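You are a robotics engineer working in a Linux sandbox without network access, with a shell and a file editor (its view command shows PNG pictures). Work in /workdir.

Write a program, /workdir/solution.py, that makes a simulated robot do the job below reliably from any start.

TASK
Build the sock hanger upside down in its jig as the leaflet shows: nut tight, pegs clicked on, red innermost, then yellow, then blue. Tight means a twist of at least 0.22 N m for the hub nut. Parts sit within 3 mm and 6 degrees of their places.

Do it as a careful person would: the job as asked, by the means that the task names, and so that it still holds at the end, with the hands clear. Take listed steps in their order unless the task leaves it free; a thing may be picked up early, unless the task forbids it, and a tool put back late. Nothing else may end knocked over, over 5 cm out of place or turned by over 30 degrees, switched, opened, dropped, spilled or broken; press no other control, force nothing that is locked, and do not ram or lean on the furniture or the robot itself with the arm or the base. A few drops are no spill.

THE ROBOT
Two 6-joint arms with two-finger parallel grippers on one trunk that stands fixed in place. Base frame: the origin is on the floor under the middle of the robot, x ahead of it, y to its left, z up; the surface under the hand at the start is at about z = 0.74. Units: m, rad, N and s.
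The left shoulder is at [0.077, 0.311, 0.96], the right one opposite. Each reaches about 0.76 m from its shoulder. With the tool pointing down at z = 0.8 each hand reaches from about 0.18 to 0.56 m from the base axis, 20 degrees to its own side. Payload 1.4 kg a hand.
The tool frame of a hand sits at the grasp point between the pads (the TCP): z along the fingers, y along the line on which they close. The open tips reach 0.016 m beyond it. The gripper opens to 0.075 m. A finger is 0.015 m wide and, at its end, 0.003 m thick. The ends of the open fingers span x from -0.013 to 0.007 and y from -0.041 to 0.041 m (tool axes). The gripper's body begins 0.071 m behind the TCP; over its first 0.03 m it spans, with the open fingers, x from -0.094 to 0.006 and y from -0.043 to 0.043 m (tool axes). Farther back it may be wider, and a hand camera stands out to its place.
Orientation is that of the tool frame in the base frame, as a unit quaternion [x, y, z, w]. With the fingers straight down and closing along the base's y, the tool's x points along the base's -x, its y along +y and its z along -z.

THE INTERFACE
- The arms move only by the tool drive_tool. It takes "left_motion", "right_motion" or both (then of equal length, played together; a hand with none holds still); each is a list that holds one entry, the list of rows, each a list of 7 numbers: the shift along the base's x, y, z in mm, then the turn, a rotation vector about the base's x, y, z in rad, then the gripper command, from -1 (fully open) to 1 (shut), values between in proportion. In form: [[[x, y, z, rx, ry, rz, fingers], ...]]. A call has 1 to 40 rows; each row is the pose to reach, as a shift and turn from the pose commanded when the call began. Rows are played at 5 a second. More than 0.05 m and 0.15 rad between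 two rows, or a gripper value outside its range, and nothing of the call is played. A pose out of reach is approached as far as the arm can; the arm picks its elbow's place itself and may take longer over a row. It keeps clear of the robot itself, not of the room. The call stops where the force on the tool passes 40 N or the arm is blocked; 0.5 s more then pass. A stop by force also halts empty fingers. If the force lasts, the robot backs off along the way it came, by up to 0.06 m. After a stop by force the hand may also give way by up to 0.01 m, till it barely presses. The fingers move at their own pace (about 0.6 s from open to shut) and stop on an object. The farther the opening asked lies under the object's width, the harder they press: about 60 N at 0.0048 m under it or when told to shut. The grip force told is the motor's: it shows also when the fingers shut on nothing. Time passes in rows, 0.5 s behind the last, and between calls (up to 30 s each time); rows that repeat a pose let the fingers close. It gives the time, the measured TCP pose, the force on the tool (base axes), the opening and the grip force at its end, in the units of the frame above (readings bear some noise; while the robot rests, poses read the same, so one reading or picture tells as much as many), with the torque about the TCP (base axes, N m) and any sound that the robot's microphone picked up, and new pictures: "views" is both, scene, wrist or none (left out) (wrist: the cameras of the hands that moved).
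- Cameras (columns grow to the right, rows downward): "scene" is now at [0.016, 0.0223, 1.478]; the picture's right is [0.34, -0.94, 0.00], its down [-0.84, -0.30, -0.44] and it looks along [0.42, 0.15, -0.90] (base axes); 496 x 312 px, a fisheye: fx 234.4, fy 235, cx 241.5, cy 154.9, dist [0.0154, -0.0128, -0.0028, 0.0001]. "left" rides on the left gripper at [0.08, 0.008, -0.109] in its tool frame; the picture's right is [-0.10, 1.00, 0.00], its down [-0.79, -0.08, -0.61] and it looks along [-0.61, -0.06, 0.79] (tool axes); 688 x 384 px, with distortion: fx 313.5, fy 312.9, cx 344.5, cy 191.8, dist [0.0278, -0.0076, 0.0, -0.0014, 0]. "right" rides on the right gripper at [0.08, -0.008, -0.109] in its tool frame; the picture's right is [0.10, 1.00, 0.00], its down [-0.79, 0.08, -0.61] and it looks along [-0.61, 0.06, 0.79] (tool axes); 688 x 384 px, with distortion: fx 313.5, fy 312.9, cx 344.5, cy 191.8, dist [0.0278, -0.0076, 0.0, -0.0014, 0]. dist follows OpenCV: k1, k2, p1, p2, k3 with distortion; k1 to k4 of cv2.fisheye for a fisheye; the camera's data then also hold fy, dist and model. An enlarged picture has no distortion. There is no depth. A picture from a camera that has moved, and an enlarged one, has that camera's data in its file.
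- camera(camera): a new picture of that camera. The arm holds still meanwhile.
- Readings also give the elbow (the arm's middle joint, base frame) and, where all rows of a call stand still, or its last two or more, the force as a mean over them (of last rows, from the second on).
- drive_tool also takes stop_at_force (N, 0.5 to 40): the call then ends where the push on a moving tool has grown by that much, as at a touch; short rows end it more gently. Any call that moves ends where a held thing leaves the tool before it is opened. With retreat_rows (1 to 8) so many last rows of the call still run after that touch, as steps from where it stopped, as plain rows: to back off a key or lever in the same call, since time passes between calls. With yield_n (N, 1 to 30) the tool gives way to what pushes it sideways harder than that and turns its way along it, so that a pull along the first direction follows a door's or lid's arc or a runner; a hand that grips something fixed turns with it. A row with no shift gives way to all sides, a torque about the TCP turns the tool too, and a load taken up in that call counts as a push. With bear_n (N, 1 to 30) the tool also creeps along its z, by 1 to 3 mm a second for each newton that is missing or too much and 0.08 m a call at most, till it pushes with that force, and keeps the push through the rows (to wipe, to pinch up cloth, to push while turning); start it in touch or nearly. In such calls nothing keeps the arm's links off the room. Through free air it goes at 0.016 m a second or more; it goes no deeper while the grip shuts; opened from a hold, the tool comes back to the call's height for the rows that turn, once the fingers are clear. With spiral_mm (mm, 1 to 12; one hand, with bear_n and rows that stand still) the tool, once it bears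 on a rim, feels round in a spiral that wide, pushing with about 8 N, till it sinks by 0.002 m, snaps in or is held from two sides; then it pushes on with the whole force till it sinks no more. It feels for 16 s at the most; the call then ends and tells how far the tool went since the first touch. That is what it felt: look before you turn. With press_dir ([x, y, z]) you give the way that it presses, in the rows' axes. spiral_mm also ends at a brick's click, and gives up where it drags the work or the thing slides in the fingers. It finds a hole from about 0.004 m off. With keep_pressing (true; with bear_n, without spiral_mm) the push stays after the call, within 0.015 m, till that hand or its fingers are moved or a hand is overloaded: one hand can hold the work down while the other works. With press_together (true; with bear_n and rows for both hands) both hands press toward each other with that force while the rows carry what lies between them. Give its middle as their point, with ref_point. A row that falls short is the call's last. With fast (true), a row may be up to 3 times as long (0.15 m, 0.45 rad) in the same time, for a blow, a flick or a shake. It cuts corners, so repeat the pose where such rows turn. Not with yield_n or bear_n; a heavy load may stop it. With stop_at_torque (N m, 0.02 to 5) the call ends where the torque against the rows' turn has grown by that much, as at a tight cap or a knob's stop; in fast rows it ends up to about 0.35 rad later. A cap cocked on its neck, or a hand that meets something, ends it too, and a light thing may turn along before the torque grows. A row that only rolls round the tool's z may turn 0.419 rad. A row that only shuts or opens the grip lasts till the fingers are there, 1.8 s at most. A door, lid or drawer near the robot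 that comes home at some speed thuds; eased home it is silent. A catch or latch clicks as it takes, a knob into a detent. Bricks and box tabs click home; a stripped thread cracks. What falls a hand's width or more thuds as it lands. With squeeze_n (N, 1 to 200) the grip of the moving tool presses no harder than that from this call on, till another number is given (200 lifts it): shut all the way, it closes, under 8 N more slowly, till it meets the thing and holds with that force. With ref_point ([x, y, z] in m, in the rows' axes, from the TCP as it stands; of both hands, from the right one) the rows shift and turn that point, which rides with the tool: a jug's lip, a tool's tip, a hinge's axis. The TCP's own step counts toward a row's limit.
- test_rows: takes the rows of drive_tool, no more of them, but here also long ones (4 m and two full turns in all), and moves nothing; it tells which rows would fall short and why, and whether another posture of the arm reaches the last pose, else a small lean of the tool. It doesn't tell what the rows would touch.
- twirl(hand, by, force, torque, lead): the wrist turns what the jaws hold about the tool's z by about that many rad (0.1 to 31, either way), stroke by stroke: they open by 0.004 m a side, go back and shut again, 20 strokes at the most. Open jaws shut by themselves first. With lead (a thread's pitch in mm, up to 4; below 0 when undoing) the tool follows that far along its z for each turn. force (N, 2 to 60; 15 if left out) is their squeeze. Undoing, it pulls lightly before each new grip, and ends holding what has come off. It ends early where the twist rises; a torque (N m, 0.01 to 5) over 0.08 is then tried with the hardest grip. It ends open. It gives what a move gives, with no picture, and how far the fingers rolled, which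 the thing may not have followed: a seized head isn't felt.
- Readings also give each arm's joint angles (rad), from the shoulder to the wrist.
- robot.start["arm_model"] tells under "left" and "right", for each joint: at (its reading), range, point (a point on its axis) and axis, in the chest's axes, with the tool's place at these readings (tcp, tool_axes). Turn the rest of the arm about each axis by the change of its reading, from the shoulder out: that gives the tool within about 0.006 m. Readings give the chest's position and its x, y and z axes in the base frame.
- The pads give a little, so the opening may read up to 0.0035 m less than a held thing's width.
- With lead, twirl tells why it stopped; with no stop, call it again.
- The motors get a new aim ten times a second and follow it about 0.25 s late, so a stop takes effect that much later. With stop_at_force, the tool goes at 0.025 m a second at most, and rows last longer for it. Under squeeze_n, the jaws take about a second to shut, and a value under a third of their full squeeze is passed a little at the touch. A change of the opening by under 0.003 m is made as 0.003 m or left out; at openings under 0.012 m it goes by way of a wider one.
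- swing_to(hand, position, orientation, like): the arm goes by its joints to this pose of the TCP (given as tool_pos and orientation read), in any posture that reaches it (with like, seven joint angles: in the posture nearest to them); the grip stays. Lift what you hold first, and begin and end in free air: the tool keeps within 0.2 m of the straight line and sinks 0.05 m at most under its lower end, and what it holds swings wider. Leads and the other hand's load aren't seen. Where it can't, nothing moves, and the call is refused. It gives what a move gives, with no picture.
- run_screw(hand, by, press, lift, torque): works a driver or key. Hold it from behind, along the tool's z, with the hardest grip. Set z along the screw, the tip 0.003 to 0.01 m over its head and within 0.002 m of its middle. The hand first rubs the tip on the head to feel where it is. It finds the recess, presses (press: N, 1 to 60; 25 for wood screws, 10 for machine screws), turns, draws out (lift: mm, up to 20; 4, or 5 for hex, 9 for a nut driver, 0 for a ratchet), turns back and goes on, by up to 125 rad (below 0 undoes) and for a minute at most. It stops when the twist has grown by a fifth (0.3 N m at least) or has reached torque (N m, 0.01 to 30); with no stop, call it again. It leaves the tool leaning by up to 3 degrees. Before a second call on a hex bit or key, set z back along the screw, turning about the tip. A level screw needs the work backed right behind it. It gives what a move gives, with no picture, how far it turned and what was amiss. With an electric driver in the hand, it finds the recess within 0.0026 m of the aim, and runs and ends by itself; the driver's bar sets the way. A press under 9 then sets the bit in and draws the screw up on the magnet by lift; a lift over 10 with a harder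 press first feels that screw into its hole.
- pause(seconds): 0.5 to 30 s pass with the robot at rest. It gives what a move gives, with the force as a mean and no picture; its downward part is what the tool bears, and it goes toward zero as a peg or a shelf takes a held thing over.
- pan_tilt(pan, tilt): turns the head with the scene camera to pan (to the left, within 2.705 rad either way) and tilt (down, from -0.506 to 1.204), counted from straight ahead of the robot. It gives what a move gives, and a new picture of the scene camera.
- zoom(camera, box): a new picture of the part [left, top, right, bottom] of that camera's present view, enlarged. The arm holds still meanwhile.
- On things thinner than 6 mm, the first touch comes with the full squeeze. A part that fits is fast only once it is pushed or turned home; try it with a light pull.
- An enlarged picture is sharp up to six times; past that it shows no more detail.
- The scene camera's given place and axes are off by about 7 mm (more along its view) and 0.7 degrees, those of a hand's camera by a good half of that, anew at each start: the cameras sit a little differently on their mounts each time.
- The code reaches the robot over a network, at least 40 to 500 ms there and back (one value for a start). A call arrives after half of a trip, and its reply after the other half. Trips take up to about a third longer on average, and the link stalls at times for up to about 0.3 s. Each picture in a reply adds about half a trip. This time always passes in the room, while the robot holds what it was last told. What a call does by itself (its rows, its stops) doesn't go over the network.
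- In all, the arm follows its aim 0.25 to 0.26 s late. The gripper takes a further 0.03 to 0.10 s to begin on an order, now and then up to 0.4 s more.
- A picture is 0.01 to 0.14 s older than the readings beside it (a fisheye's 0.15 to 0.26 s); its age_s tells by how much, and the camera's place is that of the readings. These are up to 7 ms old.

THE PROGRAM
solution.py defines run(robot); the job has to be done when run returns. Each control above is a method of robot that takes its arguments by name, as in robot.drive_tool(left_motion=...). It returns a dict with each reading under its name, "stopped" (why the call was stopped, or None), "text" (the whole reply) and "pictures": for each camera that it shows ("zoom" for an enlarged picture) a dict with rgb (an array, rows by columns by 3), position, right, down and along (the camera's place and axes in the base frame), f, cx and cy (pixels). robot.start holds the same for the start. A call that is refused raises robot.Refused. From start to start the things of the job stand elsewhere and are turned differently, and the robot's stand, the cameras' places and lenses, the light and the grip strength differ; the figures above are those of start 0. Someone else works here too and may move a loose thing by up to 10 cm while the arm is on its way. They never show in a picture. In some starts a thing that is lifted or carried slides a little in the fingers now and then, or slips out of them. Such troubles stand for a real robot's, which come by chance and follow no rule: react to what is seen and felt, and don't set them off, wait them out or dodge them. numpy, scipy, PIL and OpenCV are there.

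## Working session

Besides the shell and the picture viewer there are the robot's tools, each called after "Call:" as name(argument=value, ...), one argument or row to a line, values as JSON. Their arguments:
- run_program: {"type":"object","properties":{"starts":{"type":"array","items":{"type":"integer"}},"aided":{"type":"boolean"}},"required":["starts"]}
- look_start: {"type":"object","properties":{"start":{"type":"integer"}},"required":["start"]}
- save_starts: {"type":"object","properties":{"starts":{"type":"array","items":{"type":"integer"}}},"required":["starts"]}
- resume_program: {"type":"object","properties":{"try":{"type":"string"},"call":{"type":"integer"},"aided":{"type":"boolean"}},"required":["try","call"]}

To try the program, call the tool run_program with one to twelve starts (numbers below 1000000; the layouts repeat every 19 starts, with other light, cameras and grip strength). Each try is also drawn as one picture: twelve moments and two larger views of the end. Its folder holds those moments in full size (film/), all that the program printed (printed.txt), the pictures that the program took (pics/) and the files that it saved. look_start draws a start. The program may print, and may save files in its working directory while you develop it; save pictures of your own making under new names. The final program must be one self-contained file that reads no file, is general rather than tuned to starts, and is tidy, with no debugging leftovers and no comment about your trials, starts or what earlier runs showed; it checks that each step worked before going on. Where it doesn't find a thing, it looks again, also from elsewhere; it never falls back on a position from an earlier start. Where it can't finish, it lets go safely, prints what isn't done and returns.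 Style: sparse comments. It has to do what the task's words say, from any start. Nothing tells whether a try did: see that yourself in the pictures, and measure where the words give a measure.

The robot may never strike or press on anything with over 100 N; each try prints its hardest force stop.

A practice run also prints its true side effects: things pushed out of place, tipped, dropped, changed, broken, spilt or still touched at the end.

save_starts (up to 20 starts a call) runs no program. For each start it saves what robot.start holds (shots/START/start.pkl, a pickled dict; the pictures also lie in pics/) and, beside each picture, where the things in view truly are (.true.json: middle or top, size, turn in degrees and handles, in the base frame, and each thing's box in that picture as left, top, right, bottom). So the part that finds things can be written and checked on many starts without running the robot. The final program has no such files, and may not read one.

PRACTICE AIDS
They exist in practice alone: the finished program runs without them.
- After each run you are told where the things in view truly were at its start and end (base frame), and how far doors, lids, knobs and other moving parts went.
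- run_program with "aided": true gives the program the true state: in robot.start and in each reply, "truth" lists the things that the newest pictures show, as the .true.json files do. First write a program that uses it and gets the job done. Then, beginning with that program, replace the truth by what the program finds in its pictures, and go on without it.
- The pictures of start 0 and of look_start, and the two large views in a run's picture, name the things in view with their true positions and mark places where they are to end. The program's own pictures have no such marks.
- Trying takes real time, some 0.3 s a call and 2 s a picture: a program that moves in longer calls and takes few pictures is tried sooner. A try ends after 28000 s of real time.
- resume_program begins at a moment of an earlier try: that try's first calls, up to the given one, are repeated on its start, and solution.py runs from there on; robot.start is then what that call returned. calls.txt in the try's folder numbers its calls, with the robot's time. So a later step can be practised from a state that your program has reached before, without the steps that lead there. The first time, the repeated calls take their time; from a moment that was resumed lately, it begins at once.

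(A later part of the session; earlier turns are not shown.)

```bash
cd /workdir; cat src/a_geom.py src/b_parts.py
```

```text
from itertools import product

import cv2
import numpy as np
from scipy.linalg import block_diag
from scipy.optimize import linear_sum_assignment
from scipy.spatial import ConvexHull
from scipy.spatial.transform import Rotation

MM = 1e-3
DEG = np.pi / 180
UP = np.array([0., 0., 1.])


# ---------------------------------------------------------------- poses

def unit(v):
    v = np.asarray(v, float)
    return v / np.maximum(np.linalg.norm(v, axis=-1, keepdims=True), 1e-12)


def pose(p=(0, 0, 0), R=None):
    T = np.eye(4)
    T[:3, 3] = p
    if R is not None:
        T[:3, :3] = R
    return T


def shift(x=0., y=0., z=0.):
    return pose((x, y, z))


def turn(x=0., y=0., z=0.):
    return pose(R=cv2.Rodrigues(np.array([x, y, z], float))[0])


def flat(x, y, z, yaw):
    return shift(x, y, z) @ turn(z=yaw)


def inv(T):
    return pose(-T[:3, :3].T @ T[:3, 3], T[:3, :3].T)


def apply(T, X):
    return np.asarray(X, float) @ T[:3, :3].T + T[:3, 3]


def rotvec(R):
    return Rotation.from_matrix(R[:3, :3]).as_rotvec()


def twist(v):
    return shift(*v[:3]) @ turn(*v[3:])


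def untwist(T):
    return np.r_[T[:3, 3], rotvec(T)]


def yaw_of(T):
    return np.arctan2(T[1, 0], T[0, 0])


def lean_of(T):
    return np.arccos(np.clip(T[2, 2], -1, 1))


def wrap(a, period=2 * np.pi):
    return (a + period / 2) % period - period / 2


# ---------------------------------------------------------------- shapes (in mm)

def box(x0, x1, y0, y1, z0, z1):
    return np.array([[x, y, z] for x in (x0, x1) for y in (y0, y1) for z in (z0, z1)], float)


def prism(profile, axis, a, b):
    return np.array([np.insert(np.array(p, float), axis, c) for p in profile for c in (a, b)])


def circle(r, z, x=0., y=0., n=24):
    a = np.arange(n) * 2 * np.pi / n
    return np.c_[x + r * np.cos(a), y + r * np.sin(a), np.full(n, z)]


def lathe(profile, x=0., y=0., n=24):
    return np.vstack([circle(r, z, x, y, n) for r, z in profile])


def spun(points, quarter):
    return apply(turn(z=quarter * np.pi / 2), points)


def hull_edges(points):
    hull = ConvexHull(points)
    planes = hull.equations
    edges = []
    for i, (face, others) in enumerate(zip(hull.simplices, hull.neighbors)):
        for k, j in enumerate(others):
            if j > i and planes[i, :3] @ planes[j, :3] < 0.9995:
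                edges.append((*np.delete(face, k), i, j))
    keep = np.unique(np.round(planes / [1, 1, 1, 100], 4), axis=0, return_index=True)[1]
    return planes[keep], [(a, b, planes[i, :3], planes[j, :3]) for a, b, i, j in edges]


class Model:
    """A union of convex solids, with points along its edges; rims are the outlines of holes.

    Of a dark body only the silhouette shows."""

    def __init__(self, solids, rims=(), step=2.5, dark=False):
        self.dark = dark
        planes, edges, base = [], [], 0
        for points in solids:
            p, e = hull_edges(points)
            planes.append(p)
            edges += [(a + base, b + base, m, n, m @ n < 0.85) for a, b, m, n in e]
            base += len(points)
        for points, normal in rims:
            k = len(points)
            edges += [(base + i, base + (i + 1) % k, normal, normal, True) for i in range(k)]
            base += k
        self.solids = [s * MM for s in solids]
        self.corners = np.vstack(list(solids) + [r[0] for r in rims]) * MM
        self.planes = np.vstack(planes) * [1, 1, 1, MM]
        self.first = np.cumsum([0] + [len(p) for p in planes[:-1]])
        a, b, m, n, sharp = (np.array(c) for c in zip(*edges))
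        span = self.corners[b] - self.corners[a]
        length = np.linalg.norm(span, axis=1)
        count = np.maximum(1, np.round(length / (step * MM)).astype(int))
        e = np.repeat(np.arange(len(a)), count)
        t = (np.concatenate([np.arange(c) for c in count]) + 0.5) / count[e]
        X = self.corners[a[e]] + t[:, None] * span[e]
        is_rim = np.all(m[e] == n[e], axis=1)
        keep = is_rim | self.creased(X, unit(span[e]), m[e], sharp[e])
        e, t = e[keep], t[keep]
        self.ends = a[e], b[e], t
        self.X, self.tangent = X[keep], unit(span[e])
        self.m, self.n, self.sharp = m[e], n[e], sharp[e]
        self.length = (length / count)[e]
        self.centre = (self.corners.min(0) + self.corners.max(0)) / 2
        self.radius = np.linalg.norm(self.corners - self.centre, axis=1).max()

    def distance(self, X):
        d = X @ self.planes[:, :3].T + self.planes[:, 3]
        return np.maximum.reduceat(d, self.first, axis=1).min(1)

    def creased(self, X, tangent, normal, sharp):
        """False for edges that lie buried, or in the joint between two flush solids."""
        side = np.cross(tangent, normal)
        angles = (np.arange(36) + 0.5) * np.pi / 18
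        inside = sum((self.distance(X + 0.25 * MM * (np.cos(a) * normal + np.sin(a) * side)) < 0) * 1
                     for a in angles)
        return (np.abs(inside - 18) > 3 * sharp) & (inside < 34)

    def hides(self, eye, X, grow=-0.15 * MM):
        """Whether the body lies between the eye and the points (all in its own frame)."""
        d0 = (self.planes[:, :3] @ eye + self.planes[:, 3] - grow).astype(np.float32)
        slope = (X - eye).astype(np.float32) @ self.planes[:, :3].T.astype(np.float32)
        slope[slope == 0] = 1e-12
        t = -d0 / slope
        enter = np.maximum.reduceat(np.where(slope < 0, t, -np.inf), self.first, axis=1)
        leave = np.minimum.reduceat(np.where(slope > 0, t, np.inf), self.first, axis=1)
        return ((enter < leave) & (enter < 1) & (leave > 0)).any(1)

    def outline(self, eye):
        """Indices of the edge points that may show from the eye."""
        a = np.einsum('ij,ij->i', eye - self.X, self.m) > 0
        b = np.einsum('ij,ij->i', eye - self.X, self.n) > 0
        if not self.dark:
            return np.flatnonzero((a != b) | (a & b & self.sharp))
        i = np.flatnonzero(a != b)
        ray = self.X[i] - eye
        aside = 0.5 * MM * unit(np.cross(self.tangent[i], ray))
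        return i[self.hides(eye, eye + 3 * (ray + aside), 0) != self.hides(eye, eye + 3 * (ray - aside), 0)]


# ---------------------------------------------------------------- pictures

class Picture:
    def __init__(self, data):
        self.rgb = np.ascontiguousarray(data['rgb'])
        self.h, self.w = self.rgb.shape[:2]
        axes = np.array([data['right'], data['down'], data['along']], float).T
        self.told = pose(data['position'], Rotation.from_matrix(axes).as_matrix())
        self.f = np.array([data['f'], data.get('fy', data['f'])], float)
        self.c = np.array([data['cx'], data['cy']], float)
        self.dist = np.array(data['dist'], float) if 'dist' in data else None
        self.fisheye = data.get('model') == 'fisheye'
        self.soft = cv2.GaussianBlur(self.rgb.astype(np.float32), (0, 0), 0.8)
        self.tone = np.log(self.soft + 25)
        self.maps = None
        self.index = data.get('index', -1)  # DEBUG

    def project(self, X):
        X = np.atleast_2d(X)
        p = X[:, :2] / np.maximum(X[:, 2:], 1e-3)
        if self.dist is not None:
            k, r2 = self.dist, (p ** 2).sum(1, keepdims=True)
            if self.fisheye:
                r = np.sqrt(r2) + 1e-9
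                t = np.arctan(r)
                p = p / r * t * (1 + k[0] * t**2 + k[1] * t**4 + k[2] * t**6 + k[3] * t**8)
            else:
                r2 = np.minimum(r2, 3)
                xy = 2 * p[:, :1] * p[:, 1:]
                p = p * (1 + k[0] * r2 + k[1] * r2**2) + xy * k[[2, 3]] + (r2 + 2 * p**2) * k[[3, 2]]
        return p * self.f + self.c

    def rays(self, uv):
        uv = np.array(uv, float).reshape(-1, 1, 2)
        K = np.array([[self.f[0], 0, self.c[0]], [0, self.f[1], self.c[1]], [0, 0, 1]])
        if self.fisheye:
            p = cv2.fisheye.undistortPoints(uv, K, self.dist)
        else:
            p = cv2.undistortPoints(uv, K, self.dist)
        return np.c_[p.reshape(-1, 2), np.ones(len(uv))]

    def holds(self, uv, margin=0):
        return ((uv >= margin) & (uv <= [self.w - 1 - margin, self.h - 1 - margin])).all(-1)

    def sample(self, image, uv):
        uv = uv.astype(np.float32)
        return cv2.remap(image, uv[..., 0], uv[..., 1], cv2.INTER_LINEAR, borderMode=cv2.BORDER_REPLICATE)

    def contrast(self, uv, normal, reach):
        """The colour step across each edge point, at whole pixels from -reach to reach along its normal."""
        s = np.arange(-reach - 1, reach + 2)[None, :, None]
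        along = normal[:, None, ::-1] * [-1, 1]
        line = uv[:, None] + s * normal[:, None]
        value = sum(self.sample(self.soft, line + k * along) for k in (-3, -1.5, 0, 1.5, 3)) / 5
        step = (value[:, 2:] - value[:, :-2]) / 2 / (value.mean((1, 2), keepdims=True) + 25)
        grey = step.mean(2, keepdims=True)
        return np.sqrt((grey[..., 0] * (1 if reach < 7 else 0.3)) ** 2 + 2 * ((step - grey) ** 2).sum(2))

    def nearest_edges(self, uv, normal, reach):
        g = self.contrast(uv, normal, reach)
        s = np.arange(-reach + 1, reach)
        mid = g[:, 1:-1]
        peak = (mid >= g[:, :-2]) & (mid > g[:, 2:])
        merit = peak * mid / (mid + 0.05) * np.exp(-(s / (0.75 * reach)) ** 2)
        k, i = merit.argmax(1), np.arange(len(g))
        a, b, c = g[i, k], g[i, k + 1], g[i, k + 2]
        offset = s[k] + np.clip(0.5 * (a - c) / np.minimum(a - 2 * b + c, -1e-9), -0.5, 0.5)
        return offset, peak[i, k] * b ** 2 / (b ** 2 + 0.02 ** 2)

    def oriented(self):
        """Edge strength (0 to 1) across each of eight directions."""
        if self.maps is None:
            gx, gy = (cv2.Sobel(self.tone, cv2.CV_32F, *d) / 8 for d in ((1, 0), (0, 1)))
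            gx, gy = (np.dstack([g.mean(2), 1.4 * (g - g.mean(2, keepdims=True))]) for g in (gx, gy))
            xx, xy, yy = (gx * gx).sum(2), (gx * gy).sum(2), (gy * gy).sum(2)
            maps = []
            for a in np.arange(8) * np.pi / 8:
                g = np.maximum(0, np.cos(2 * a) * (xx - yy) + 2 * np.sin(2 * a) * xy).astype(np.float32)
                maps.append(g / (xx + yy + 0.025 ** 2))
            self.maps = np.array(maps) ** 2
        return self.maps


# ---------------------------------------------------------------- the parts (in mm, z up from their feet)

def jig_model():
    solids = [box(-175, 175, -15.9, 15.9, 0, 9), box(-15.9, 15.9, -175, 175, 0, 9), box(-38, 38, -30, 30, 0, 9)]
    for q in (0, 2):
        cheek = prism([(4.15, 9), (30, 9), (30, 78), (6.5, 78), (4.15, 74.8)], 0, -38, 38)
        solids += [spun(s, q) for s in (cheek, box(28.9, 38, -4.15, 4.15, 9, 74.8), box(-11.6, 11.6, 20.1, 30, 78, 83))]
    rail = np.array([(8.1, 86.5), (13.85, 86.5), (13.85, 95), (10.35, 95), (8.1, 90.9)])
    for q in range(4):
        solids.append(spun(box(150.4, 170, -13.85, 13.85, 9, 86.5), q))
        solids += [spun(prism(rail * [s, 1], 0, 150.4, 170), q) for s in (1, -1)]
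    return Model(solids, step=3)


def hook_model():
    b = np.arange(12) * np.pi / 6
    rings = [np.c_[(24 + 3.45 * np.cos(b)) * np.sin(t), 3.45 * np.sin(b), -36 + (24 + 3.45 * np.cos(b)) * np.cos(t)]
             for t in np.linspace(0.41, 5.23, 14)]
    bend = np.vstack([rings[0], np.c_[np.zeros(12), 3.45 * np.sin(b), -11.8 + 3.45 * np.cos(b)]])
    solids = [box(-13.6, 13.6, -13.6, 13.6, 0, 4.8), lathe([(4, 4.8), (4, 32), (3, 33)], n=16),
              lathe([(3.45, 0), (3.45, -14.3)], n=16), bend] + [np.vstack(rings[i:i + 2]) for i in range(13)]
    return Model(solids, step=2)


def hub_model():
    def sector(w, z):
        a = np.linspace(np.arcsin(w / 32), np.arccos(w / 32), 7)
        return np.r_[np.c_[32 * np.cos(a), 32 * np.sin(a), np.full(7, z)], [[w, w, z]]]

    solids = [lathe([(32, 0), (32, 4)], n=48), lathe([(8.6, 4), (8.6, 15.1)])]
    for q in range(4):
        solids.append(spun(np.vstack([sector(7.6, 4), sector(7.6, 13), sector(8.95, 15.1)]), q))
        solids.append(spun(lathe([(3, 4), (3, 13.1), (2.1, 14)], HUB_PIN, 0, 12), q))
    return Model(solids, [(circle(4.55, 15.1), UP)], step=2)


def arm_model():
    solids = [box(-80, 80, -7, 7, 0, 12)] + [lathe([(2.95, 12), (2.95, 20.2), (2.2, 21)], x, 0, 12) for x in STUDS]
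    return Model(solids, [(circle(3.45, 12, ARM_HOLE, 0, 16), UP)], step=2)


def nut_model():
    solids = [lathe([(29, 0), (29, 3)], n=48), lathe([(16, 3), (16, 20)], n=32)]
    return Model(solids, [(circle(4.2, 20), UP)], step=2)


def peg_model():
    solids = [lathe([(6.9, 0), (6.9, 12.3)], n=16), box(-1.5, 1.5, -2.8, 2.8, 12.3, 44.2)]
    for q in (0, 2):
        solids.append(spun(prism([(9.5, 16.8), (12.3, 16.8), (7.3, 44.2), (1.3, 44.2)], 1, -5.9, 5.9), q))
        solids.append(spun(prism([(0, 44.2), (7.3, 44.2), (6.35, 66), (3.95, 74.1), (0, 69.8)], 1, -5.9, 5.9), q))
    solids.append(lathe([(3.25, -6.35), (3.25, 6.35)], n=12)[:, [0, 2, 1]] + [0, 0, 43.3])
    return Model(solids, step=2)


def finger_model(side):
    levels = [(16, 5.9, -4.7, 0, 2.8), (4.3, 6, -15.2, 0, 4.8), (-11, 6.1, -29, 0.8, 7.5), (-25, 6, -41.6, 1.7, 13.2),
              (-39.7, 6, -56.3, 1.6, 19.4), (-51, 6.2, -89.4, 2.1, 23.8), (-60.4, 3.2, -91.7, 2.5, 25.1)]
    cuts = [box(back, front, side * inner, side * outer, z, z)[::2] for z, front, back, inner, outer in levels]
    return Model([np.vstack(cuts[k:k + 2]) for k in range(len(cuts) - 1)], step=2, dark=True)


STUDS, ARM_HOLE, HUB_PIN = (-20, 25, 70), -68, 22
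JIG, HOOK, HUB, ARM, NUT, PEG = jig_model(), hook_model(), hub_model(), arm_model(), nut_model(), peg_model()
RACK = Model([box(-41.8, 41.8, -65.8, 65.8, 0, 14)], step=3)
RACK_PLACES = [shift(x * 22.5 * MM, y * 44 * MM, 14 * MM) for x in (-1, 1) for y in (-1, 0, 1)]
FINGERS = {1: finger_model(1), -1: finger_model(-1)}
PALM = Model([box(-94, 7, -45, 45, -85, -60), lathe([(31, -85), (31, -175)], -44, 0, 12),
              box(-94, -70, -20, 20, -103, -85)], step=8)
```

```bash
cd /workdir; cat src/d_hand.py src/i_job.py; cat t/r.py
```

```text
# ---------------------------------------------------------------- an arm with its hand and camera

JOINTS = [0, 1, 3, 4, 5, 6]
STIFFNESS = np.array([80., 80., 80., 10., 10., 10.])
SUBSETS = [np.array([k >> j & 1 for j in range(6)], bool) for k in range(64)]
FULL_OPEN = 0.075


class Trouble(Exception):
    pass


class Chain:
    """The arm's geometry as its motors read it."""

    def __init__(self, start, side):
        m = start['arm_model'][side]
        chest = pose(start['chest position'], Rotation.from_matrix(np.array(start['chest axes']).T).as_matrix())
        self.at = np.array(m['at'])[JOINTS]
        self.low, self.high = np.array(m['range'])[JOINTS].T
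        self.points = apply(chest, np.array(m['point'])[JOINTS])
        self.axes = unit(np.array(m['axis'])[JOINTS] @ chest[:3, :3].T)
        self.tool = chest @ pose(m['tcp'], Rotation.from_matrix(np.array(m['tool_axes']).T).as_matrix())

    def forward(self, q):
        """The tool's pose, and each joint's point and axis."""
        R, t = np.eye(3), np.zeros(3)
        points, axes = np.empty((6, 3)), np.empty((6, 3))
        for k, (p, a) in enumerate(zip(self.points, self.axes)):
            points[k], axes[k] = R @ p + t, R @ a
            R = R @ cv2.Rodrigues(a * (q[k] - self.at[k]))[0]
            t = points[k] - R @ p
        return pose(t, R) @ self.tool, points, axes

    def jacobian(self, q, point=None):
        T, points, axes = self.forward(q)
        return T, np.vstack([np.cross(axes, (T[:3, 3] if point is None else point) - points).T, axes.T])

    def inverse(self, goal, seed=None):
        if seed is None:
            away, now = goal[:3, 3] - 0.17 * goal[:3, 2] - self.points[0], np.cross(self.axes[1], UP)
            swing = wrap(np.arctan2(away[1], away[0]) - np.arctan2(now[1], now[0]))
            seed = np.array([self.at[0] + swing * self.axes[0, 2], 0.6, 1.2, 0.9, np.pi / 2, 0])
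            T, _, axes = self.forward(seed)
            seed[5] = np.arctan2(np.cross(T[:3, 1], goal[:3, 1]) @ axes[5], T[:3, 1] @ goal[:3, 1])
        q, scale = np.array(seed, float), np.repeat([1, 0.2], 3)
        for _ in range(25):
            T, J = self.jacobian(q)
            miss = scale * np.r_[goal[:3, 3] - T[:3, 3], cv2.Rodrigues(goal[:3, :3] @ T[:3, :3].T)[0][:, 0]]
            if np.abs(miss).max() < 2e-5:
                q[5] = wrap(q[5])
                return q
            J = J * scale[:, None]
            step = np.linalg.solve(J.T @ J + 1e-6 * np.eye(6), J.T @ miss)
            q += step * min(1, 0.5 / np.abs(step).max())
        return None

    def slack(self, q):
        """How far the joints are from their ends, and the arm from full stretch."""
        return min((q - self.low).min(), (self.high - q).min(), q[2] - 0.33)


class Hand:
    # The calibration: joint offsets, their local changes, play, sag, the camera's mount and the base.
    OFFSET, LOCAL, PLAY, SAG, MOUNT, BASE = (slice(k, k + 6) for k in range(0, 36, 6))
    LOCAL_SD = 0.002

    def __init__(self, robot, side):
        self.robot, self.side = robot, side
        self.chain = Chain(robot.start, side)
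        self.q = self.chain.at.copy()
        self.read(robot.start)
        self.aim = self.q.copy()
        self.grip, self.held = -1.0, None
        first = Picture(robot.start['pictures'][side])
        self.optics = np.array([first.w, first.h]), first.f, first.c
        self.told_lens = inv(self.reading) @ first.told
        self.lens = self.told_lens
        self.x = np.zeros(36)
        self.x[self.PLAY] = 0.002
        self.P = np.diag(np.r_[0.012, 0.015, 0.015, 0.045, 0.04, 0.04, [self.LOCAL_SD] * 6, [0.002] * 6, [0.04] * 6,
                               [0.001] * 3, [0.008] * 3, 0.01, 0.01, 0.004, 0.004, 0.004, 0.012] ** 2)
        self.side_of_play = np.zeros(6)
        self.lead = np.array([[7, 24, 14, 16, 14, 13], [-7, -23, -21, -15, -14, -14]]) * 1e-3

    def read(self, reply):
        side = self.side
        self.reply = reply
        self.reading = pose(reply[side + '_tool_pos'], Rotation.from_quat(reply[side + '_orientation']).as_matrix())
        self.opening = reply[side + '_opening']
        self.force = np.array(reply[side + '_force'])
        q = np.array(reply[side + '_joint angles'])[JOINTS]
        T, J = self.chain.jacobian(q)
        miss = np.r_[self.reading[:3, 3] - T[:3, 3], rotvec(self.reading @ inv(T))]
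        weight = np.repeat([30., 0.7], 3)
        self.before, self.q = self.q, q + np.linalg.solve((J.T * weight) @ J + np.eye(6), (J.T * weight) @ miss)

    def take(self, reply):
        self.read(reply)
        moved = self.q - self.before
        self.side_of_play = np.clip(self.side_of_play - moved / 0.003, -1, 1)
        keep = np.ones(36)
        keep[self.LOCAL] = np.exp(-np.abs(moved) / 0.1 - np.abs(moved).max() / 0.5 - 0.02)
        self.x *= keep
        self.P = self.P * np.outer(keep, keep) + np.diag((1 - keep ** 2) * self.LOCAL_SD ** 2)

    def moments(self, q):
        T, points, axes = self.chain.forward(q)
        return (np.cross(apply(T, [-0.04, 0, -0.09]) - points, -UP) * axes).sum(1)

    def bent(self, q):
        x = self.x
        return x[self.OFFSET] + x[self.LOCAL] + x[self.PLAY] * self.side_of_play + x[self.SAG] * self.moments(q)

    def flange(self):
        return self.lens @ twist(self.x[self.MOUNT]) @ inv(self.lens)

    def tool(self, q=None):
        """Where the fingers truly are."""
        q = self.q if q is None else q
        return twist(self.x[self.BASE]) @ self.chain.forward(q + self.bent(q))[0] @ self.flange()

    def solve(self, goal, seed=None, slack=0.04):
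        q = self.chain.inverse(inv(twist(self.x[self.BASE])) @ goal @ inv(self.flange()), seed)
        if q is None:
            return None
        q = q - self.bent(q - self.bent(q))
        return q if self.chain.slack(q) >= slack else None

    def camera(self):
        """The camera's pose, and its derivatives by the calibration."""
        T = self.tool() @ self.lens
        _, points, axes = self.chain.forward(self.q + self.bent(self.q))
        into = adjoint(inv(T))
        J = into @ np.vstack([np.cross(points, axes).T, axes.T])
        return T, np.hstack([J, J, J * self.side_of_play, J * self.moments(self.q), np.eye(6), into])

    def camera_spread(self):
        H = self.camera()[1]
        return H @ self.P @ H.T + spread(0.1, 0.1, 0.1, 0.02, 0.02, 0.02)

    def learn(self, seen, cov):
        """Takes over a camera pose that was fitted with camera_spread() as its prior."""
        prior = self.camera_spread()
        gain = self.P @ self.camera()[1].T @ np.linalg.inv(prior)
        for _ in range(3):
            self.x += gain @ untwist(inv(self.camera()[0]) @ seen)
        self.P -= gain @ (prior - cov) @ gain.T
        self.P = (self.P + self.P.T) / 2

    def parts(self, opening=None):
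        half = (self.opening if opening is None else opening) / 2
        return [(FINGERS[s], shift(y=s * half)) for s in (1, -1)] + [(PALM, np.eye(4))]

    def picture(self, around=None, zoom=1.0):
        """The whole view, or an enlargement around a point of the camera's frame."""
        if around is None:
            return Picture(self.robot.camera(camera=self.side)['pictures'][self.side])
        size, f, c = self.optics
        half = size / 2 / zoom
        centre = np.clip(around[:2] / around[2] * f + c, half, size - half)
        corners = [int(v) for v in (*np.ceil(centre - half), *(centre + half))]
        return Picture(self.robot.zoom(camera=self.side, box=corners)['pictures']['zoom'])

    # ------------------------------------------------------------ moving

    def play(self, aims, **options):
        """Plays joint aims as rows; returns why the robot stopped, or None."""
        steps, last, T0 = [], self.aim, self.chain.forward(self.aim)[0]
        for q in aims:
            q = np.clip(q, self.chain.low + 0.004, self.chain.high - 0.004)
            T = self.chain.forward(q)[0]
            n = 1 + int(max(np.linalg.norm(T[:3, 3] - T0[:3, 3]) / 0.044, np.linalg.norm(rotvec(T @ inv(T0))) / 0.135))
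            steps += [last + (q - last) * (k + 1) / n for k in range(n)]
            last, T0 = q, T
        for k in range(0, len(steps), 40):
            T0 = self.chain.forward(self.aim)[0]
            poses = [self.chain.forward(q)[0] for q in steps[k:k + 40]]
            rows = [[*((T[:3, 3] - T0[:3, 3]) / MM).tolist(), *rotvec(T @ inv(T0)).tolist(), self.grip] for T in poses]
            reply = self.robot.drive_tool(**{self.side + '_motion': [rows]}, views='none', **options)
            self.take(reply)
            self.aim = steps[k:k + 40][-1]
            trace(self, steps[k:k + 40], options)  # DEBUG
            if reply['stopped'] or 'out of reach' in reply['text']:
                log('STOP', reply['stopped'], [l for l in reply['text'].split('\n') if 'reach' in l])  # DEBUG
                self.rest_here()
                return reply['stopped'] or 'out of reach'
        return None

    def rest_here(self):
        """A stop leaves the robot with an aim of its own; this gives it a known one again."""
        self.aim = np.clip(self.q, self.chain.low + 0.01, self.chain.high - 0.01)
        T = self.chain.forward(self.aim)[0]
        try:
            self.take(self.robot.swing_to(hand=self.side, position=T[:3, 3].tolist(), like=np.insert(self.aim, 2, 0).tolist(),
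                                          orientation=Rotation.from_matrix(T[:3, :3]).as_quat().tolist()))
        except self.robot.Refused:
            log('swing refused')  # DEBUG
            pass

    def leading(self, way):
        """What to add to an aim so that friction lets the joints arrive: they go the way given, or stay."""
        return np.where(way > 0, self.lead[0], np.where(way < 0, self.lead[1], self.lead.mean(0)))

    def follow(self, path, pace=0.035, push=None, **options):
        """Goes along joint way points, pace metres to a row, slower at both ends; a push at the TCP lasts."""
        path = np.array([self.q] + list(path))
        length = np.r_[0, np.cumsum(np.linalg.norm(np.diff(path, axis=0) * [.45, .45, .35, .28, .25, .22], axis=1) + 1e-9)]
        n = max(2, int(np.ceil(length[-1] / pace)) + 2)
        speed = np.minimum(np.minimum(np.arange(n) + 1.5, np.arange(n)[::-1] + 1.0), 3)
        at = np.cumsum(speed) / speed.sum() * length[-1]
        qs = np.array([np.interp(at, length, column) for column in path.T]).T
        aims, way, anchor = [], np.zeros(6), self.q.copy()
        for q in qs:
            going = np.abs(q - anchor) > 0.003
            way[going], anchor[going] = np.sign(q - anchor)[going], q[going]
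            aims.append(q + self.leading(way) + (0 if push is None else self.pressing(q, self.tool(q)[:3, 3], push)))
        if push is not None:
            return self.play(aims + aims[-1:], **options)
        stopped = self.play(aims + [aims[-1], qs[-1] + self.leading(0 * way)], **options)
        if not stopped and length[-1] > 0.06:
            sure = np.abs(qs[-1] - qs[-3]) > 0.01
            for j in np.flatnonzero(sure):
                self.lead[int(way[j] < 0), j] += 0.25 * np.clip(qs[-1, j] - self.q[j], -0.008, 0.008)
        return stopped

    def line(self, goal, step=0.01):
        """Joint way points of a straight move of the tool, or None."""
        start, q, path = self.tool(), self.q, []
        change = untwist(inv(start) @ goal)
        n = 1 + int(max(np.linalg.norm(change[:3]) / step, np.linalg.norm(change[3:]) / 0.1))
        for k in range(n):
            q = self.solve(start @ twist(change * (k + 1) / n), q, slack=-0.01)
            if q is None:
                return None
            path.append(q)
        return path

    def align(self, point, goal, tolerance, tries=14):
        """Brings a frame that rides on the tool to the goal, moving the fewest joints that will do.

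        The tolerances are mm along, and degrees about, the goal's axes."""
        scale = 1 / (np.array(tolerance) * np.repeat([MM, DEG], 3))
        scatter = np.array([1.2, 4, 4, 2, 1.5, 1.5]) * 1e-3
        extra = np.zeros((2, 6))
        for attempt in range(tries + 1):
            T = self.tool() @ point
            miss = -untwist(inv(goal) @ T) * scale
            if np.abs(miss).max() < 1 or attempt == tries:
                break
            J = self.chain.jacobian(self.q + self.bent(self.q), apply(inv(twist(self.x[self.BASE])), T[:3, 3]))[1]
            J = np.vstack([goal[:3, :3].T @ J[:3], goal[:3, :3].T @ J[3:]]) * scale[:, None]
            best = None
            for subset in SUBSETS[1:]:
                A = J[:, subset]
                change = np.linalg.solve(A.T @ A + 100 * np.eye(subset.sum()), A.T @ miss)
                cost = ((miss - A @ change) ** 2).sum() + ((A * scatter[subset]) ** 2).sum() * 0.35
                if best is None or cost < best[0]:
                    best = cost, subset, change
            change = np.zeros(6)
            change[best[1]] = best[2]
            way, down = np.sign(change), (change < 0) * 1
            slack = np.abs(self.x[self.PLAY] * (self.side_of_play + way))
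            aim = self.q + change + way * slack
            push = self.leading(way) + way * extra[down, range(6)]
            rest = self.leading(0 * way)
            if self.play([aim + rest + 0.8 * (push - rest), aim + push, aim + push, aim + rest]):
                return False
            short = np.clip((aim - self.q) * way, -0.004, 0.004)
            stuck = best[1] & (np.abs(self.q - self.before) < 0.0006)
            extra[down, range(6)] += np.where(stuck, 0.12 * np.abs(push - rest), 0.5 * short)
            self.trace = getattr(self, 'trace', []) + [(change, self.q - self.before, miss)]  # DEBUG
        self.nudges = attempt  # DEBUG
        return np.abs(miss).max() < 1.5

    def sinking(self, point):
        """The way that a point goes, for each metre that it sinks, when only the shoulder moves; and the shoulder's turn."""
        way = self.chain.jacobian(self.q + self.bent(self.q), apply(inv(twist(self.x[self.BASE])), point))[1][:3, 1]
        return way / -way[2], 1 / -way[2]

    def pressing(self, q, point, force):
        """What to add to an aim so that the arm pushes with a force at a point."""
        J = self.chain.jacobian(q + self.bent(q), apply(inv(twist(self.x[self.BASE])), point))[1]
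        return J[:3].T @ force / STIFFNESS

    def relax(self):
        self.play([self.q + self.leading(np.zeros(6))] * 2)

    def push(self, goal, point, force, rows=5, hold=2):
        """Goes straight to the goal while a push at a point grows to the force; the push lasts."""
        path = self.line(goal, 0.004)
        if path is None:
            raise Trouble('a pose is out of reach')
        change = path[-1] - self.q
        lead = self.leading(np.where(np.abs(change) > 0.004, change, 0))
        first, load = self.aim - self.q, self.pressing(path[-1], point, force)
        qs = np.array([self.q] + path)
        aims = []
        for part in np.linspace(0, 1, max(rows, len(path)) + 1)[1:]:
            q = np.array([np.interp(part, np.linspace(0, 1, len(qs)), column) for column in qs.T])
            aims.append(q + lead + (first - lead) * (1 - part) ** 2 + load * part)
        return self.play(aims + aims[-1:] * hold)

    def set_grip(self, opening, **options):
        self.grip = float(np.clip(1 - 2 * opening / FULL_OPEN, -1, 1))
        return self.play([self.aim] * 2, **options)

    def parked(self):
        return np.array([-1.3, 0.09, 1.6, 1.42, np.pi / 2, 0])


# ---------------------------------------------------------------- the job

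class Seat:
    """How a part goes on: its mouth engages so many mm above its place, and the hand comes in from `rise` mm above."""

    def __init__(self, mouth, lift, rise, tolerance, doubt):
        self.mouth, self.lift, self.rise = np.array(mouth) * MM, lift * MM, rise * MM
        self.tolerance, self.doubt = np.array(tolerance), spread(*doubt)


SEATS = {HOOK: Seat((0, 0, -63), 63, 80, (1.2, 0.7, 2.5, 1, 1.5, 1), (0.8, 0.6, 0.15, 0.2, 0.2, 1)),
         HUB: Seat((0, 0, 0), 28, 44, (0.4, 0.4, 2, 1, 1, 0.8), (0.7, 0.7, 0.15, 0.3, 0.3, 2)),
         ARM: Seat((ARM_HOLE, 0, 0), 10, 28, (0.45, 0.45, 2, 1.2, 0.8, 0.5), (0.5, 0.5, 0.15, 0.4, 0.1, 0.2)),
         NUT: Seat((0, 0, 0), 12, 30, (0.4, 0.4, 2, 0.8, 0.8, 10), (0.5, 0.5, 0.3, 0.3, 0.3, 1)),
         PEG: Seat((0, 0, 0), 9, 26, (0.4, 0.4, 2, 1, 1, 1.5), (0.5, 0.5, 0.3, 0.5, 0.5, 2))}
HOPS = [(0, 0)] * 2 + [p[:2] for p in circle(1.3, 0, n=5)] + [p[:2] for p in circle(2.4, 0, n=7)]


def quarter(k):
    return turn(z=k * np.pi / 2)


class Job(Handler):
    def named(self, name, fixed):
        return [t for t in self.things if t.name == name and t.fixed == fixed]

    def stations(self, room, model, poses, rise):
        """For each hand and grasp that can serve one of the poses: cost, height of approach, and which pose."""
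        found = {}
        for hand, grasp in product(self.hands, GRASPS[model]):
            ways = [(*way, k) for k, T in enumerate(poses) for way in [station(hand, room, T, grasp, model, rise)] if way]
            if ways:
                found[hand, grasp] = min(ways)
        return found

    def blind(self, hand, grasp, model):
        """Whether the hand's camera misses the mouth of a part that is held this way."""
        back = inv(grasp.T @ hand.lens)
        X = apply(back, [SEATS[model].mouth - 0.004 * UP])
        return abs(X[0, 1] / X[0, 2]) > 0.58 or not unhidden(X, [(m, back @ grasp.T @ T) for m, T in hand.parts(grasp.width)])[0]

    def choose(self, things, puts):
        """The best way to bring one of the things to one of the places, whose stations are given."""
        model = things[0].model
        picks = [self.stations(self.room(t), model, alike(model, t.T), 0.03) for t in things]
        costs, ways = np.full((len(picks), len(puts)), 50.0), {}
        for (i, pick), (j, put) in product(enumerate(picks), enumerate(puts)):
            for key in pick.keys() & put.keys():
                cost = pick[key][0] + put[key][0] + key[1].cost + 0.7 * self.blind(*key, model)
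                if cost < costs[i, j]:
                    costs[i, j], ways[i, j] = cost, key
        pairs = [p for p in zip(*linear_sum_assignment(costs)) if p in ways]
        if not pairs:
            return None
        i, j = min(pairs, key=lambda p: (ways[p][0] is not self.active, -costs[p]))
        key = ways[i, j]
        things[i].T = alike(model, things[i].T)[picks[i][key][2]]
        return things[i], j, puts[j][key][2], *key, picks[i][key][1], puts[j][key][1]

    def use(self, hand):
        if self.active not in (None, hand):
            self.go(self.active, self.active.parked())
        self.active = hand

    def look_at_seat(self, hand, base, close=None):
        """Measures the part that the next one goes on."""
        if base is None:
            return self.look(hand, [], [], close)
        body = Body(base.model, base.T, base.doubt)
        self.look(hand, [body], [base], close)
        if body.match > 0.45:
            base.T, base.doubt = body.T, body.post + 0.05 * SEATS[base.model].doubt

    def engage(self, hand, place, base, height):
        """Brings the held part's mouth onto what it goes on."""
        model = hand.held.model
        seat = SEATS[model]
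        if base:
            base.doubt = SEATS[base.model].doubt
        for attempt, hop in enumerate(HOPS):
            def aim():
                return self.aim_at(hand, shift(*np.array(hop) * MM) @ place(), seat.mouth, seat.lift, 4 * MM, seat.tolerance)

            spot = apply(shift(z=seat.lift) @ place(), seat.mouth)
            if attempt < 2:
                hover = shift(z=height) @ place()
                peep = attempt or model in (HUB, NUT)
                self.carry(hand, self.peephole(hand, hover, spot) if peep else hover)
                self.look_at_seat(hand, base, spot if peep else None)
            aim()
            for _ in range(3):
                self.look_at_seat(hand, base, spot)
                if aim() < 2.5:
                    break
            self.sink(hand, place(), seat.mouth, seat.lift - 4 * MM)
            if model is NUT or self.press(hand, place(), seat.mouth, seat.lift - 6 * MM, 2) < seat.lift - 3 * MM:
                return
            log('  MISSED')  # DEBUG
            self.move(hand, shift(z=0.012) @ hand.tool(), 0.008)
            if base:
                base.doubt = SEATS[base.model].doubt
        raise Trouble(f'the {hand.held.name} would not go on')

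    def check(self, hand, thing, goal):
        body = Body(thing.model, goal, spread(1, 1, 2, 2, 2, 3))
        self.look(hand, [body], [thing], apply(goal, thing.model.centre))
        thing.T, thing.fixed = body.T, True
        log('  PLACED', thing.name, mmdeg(untwist(inv(goal) @ body.T)), round(body.match, 2), truth(thing))  # DEBUG
        off = untwist(inv(goal) @ body.T)
        sure = SEATS[thing.model].doubt * 4
        thing.T = goal @ twist(sure @ np.linalg.solve(sure + body.post, off))

    def mount(self, name, places):
        """places: for each free place, the part that it is on and functions that give its equivalent poses."""
        model, room = KINDS[name].model, self.room()
        plan = self.choose(self.named(name, False), [self.stations(room, model, [f() for f in poses], SEATS[model].rise) for _, poses in places])
        if plan is None:
            raise Trouble('no plan')
        thing, j, k, hand, grasp, low, high = plan
        base, place = places[j][0], places[j][1][k]
        log('MOUNT', name, hand.side, 'place', j, k, 'heights', round(low, 3), round(high, 3), 'at', grasp.T[:3, 3] / MM, 'tilt', np.arccos(-(place() @ grasp.T)[2, 2]) / DEG)  # DEBUG
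        self.use(hand)
        self.pick(hand, thing, grasp, low)
        self.engage(hand, place, base, high)
        self.finish(hand, place)
        self.release(hand, 0.035)
        self.check(hand, thing, place())
        del places[j]

    def finish(self, hand, place):
        self.press(hand, place(), SEATS[hand.held.model].mouth, 0, 3)

    def start(self):
        self.active = None
        for hand in self.hands:
            self.find_fingers(hand)
            hand.follow([hand.parked()])
        self.first_survey(self.scene_pictures())
        for hand in self.hands[::-1]:
            self.use(hand)
            self.calibrate(hand)

    def hook_places(self):
        return [(None, [lambda k=k: self.jig.T @ shift(z=0.078) @ quarter(k) for k in (0, 2)])]

    def on_stem(self, z, k):
        hook = self.named('hook', True)[0]
        return flat(*apply(hook.T, [0, 0, 0.03])[:2], TABLE + z, yaw_of(self.jig.T)) @ quarter(k)

    def hub_places(self):
        return [(self.named('hook', True)[0], [lambda k=k: self.on_stem(0.083, k) for k in range(4)])]

    def arm_place(self, k):
        hub = self.named('hub', True)[0]
        cradle = apply(self.jig.T @ quarter(k), [0.16, 0, 0])
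        pin = min((apply(hub.T @ quarter(j), np.array([HUB_PIN, 0, 14]) * MM) for j in range(4)), key=lambda p: np.linalg.norm(p - cradle))
        return flat(*pin[:2], TABLE + 0.087, np.arctan2(*(cradle - pin)[1::-1])) @ shift(x=-ARM_HOLE * MM)

    def arm_places(self):
        return [(self.named('hub', True)[0], [lambda k=k: self.arm_place(k)]) for k in range(4)]

    def peg_place(self, arm, row, k):
        return flat(*apply(arm.T, np.array([STUDS[row], 0, 20]) * MM)[:2], TABLE + 0.099, yaw_of(arm.T)) @ quarter(k)

    def peg_places(self, row):
        return [(arm, [lambda arm=arm, k=k: self.peg_place(arm, row, k) for k in (0, 2)]) for arm in self.named('arm', True)]

    def sweeps(self):
        """For each hand and grasp: cost, height of approach, and the first yaw and length of its stroke on the nut."""
        room, found = self.room(), {}
        poses = alike(NUT, self.on_stem(0.099, 0))
        for hand, grasp in product(self.hands, GRASPS[NUT]):
            ways = [station(hand, room, T, grasp, NUT, SEATS[NUT].rise) for T in poses] * 2
            rolls = [way and hand.solve(T @ grasp.T)[5] for way, T in zip(ways, poses * 2)]
            options = []
            for k, n in product(range(len(poses)), range(3, 13)):
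                if all(ways[k:k + n + 1]) and np.abs(np.diff(rolls[k:k + n + 1])).max() < 1:
                    options.append((max(w[0] for w in ways[k:k + n + 1]) + 20 / n, ways[k][1],
                                    (yaw_of(poses[k]), n * 2 * np.pi / len(poses))))
            if options:
                found[hand, grasp] = min(options)
        return found

    def arc(self, hand, grasp, yaws, heights):
        """Joint way points that take the fingers round the stem."""
        path, q = [], hand.q
        for yaw, z in np.linspace((yaws[0], heights[0]), (yaws[1], heights[1]), 2 + int(abs(yaws[1] - yaws[0]) / 0.08)):
            q = hand.solve(flat(*self.on_stem(0, 0)[:2, 3], z, yaw) @ grasp.T, q, slack=-0.02)
            if q is None:
                raise Trouble('a pose is out of reach')
            path.append(q)
        return path
def run(robot):
    j=restore(Counted(robot,204),'/workdir/runs/021_start11/state_arm3.pkl')
    nut,_,(yaw,span),h,g,low,high=j.choose(j.named('nut',False),[j.sweeps()])
    log('NUT',h.side,np.arccos(-g.T[2,2])/DEG,yaw/DEG,span/DEG)
    j.use(h); j.pick(h,nut,g,low)
    hook=j.named('hook',True)[0]
    place=lambda: flat(*j.on_stem(0,0)[:2,3],TABLE+.099,yaw)
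    j.engage(h,place,hook,high)
    j.press(h,place(),np.zeros(3),.010,3); j.yaw,j.span=yaw,span; save(j,'nuton')
    z=(h.tool()@nut.in_hand)[2,3]
    h.set_grip(0,squeeze_n=12)
    for k in range(6):
        z1=z-1.25*MM*span/6.28
        h.follow(j.arc(h,g,(yaw,yaw-span),(z,z1)),.03,push=-3*UP)
        log('stroke',k,'z',(z1-TABLE)/MM,mmdeg(untwist(inv(flat(*place()[:2,3],z1,yaw-span))@h.tool()@inv(g.T))),'lag',(h.aim-h.q)*1000,h.reply[h.side+'_wrist_torque'],h.force)
        h.relax(); h.held=None; h.set_grip(g.opening)
        h.follow(j.arc(h,g,(yaw-span,yaw),(z1,z1)),.03)
        b=Body(NUT,flat(*place()[:2,3],z1,0),spread(1,1,3,2,2,1)); nut.T=b.T
        j.look(h,[b],[nut],b.T[:3,3]); nut.T=b.T; z=b.T[2,3]; log('  nut z',(z-TABLE)/MM,truth(nut))
        h.set_grip(0)
    save(j,'six')
```

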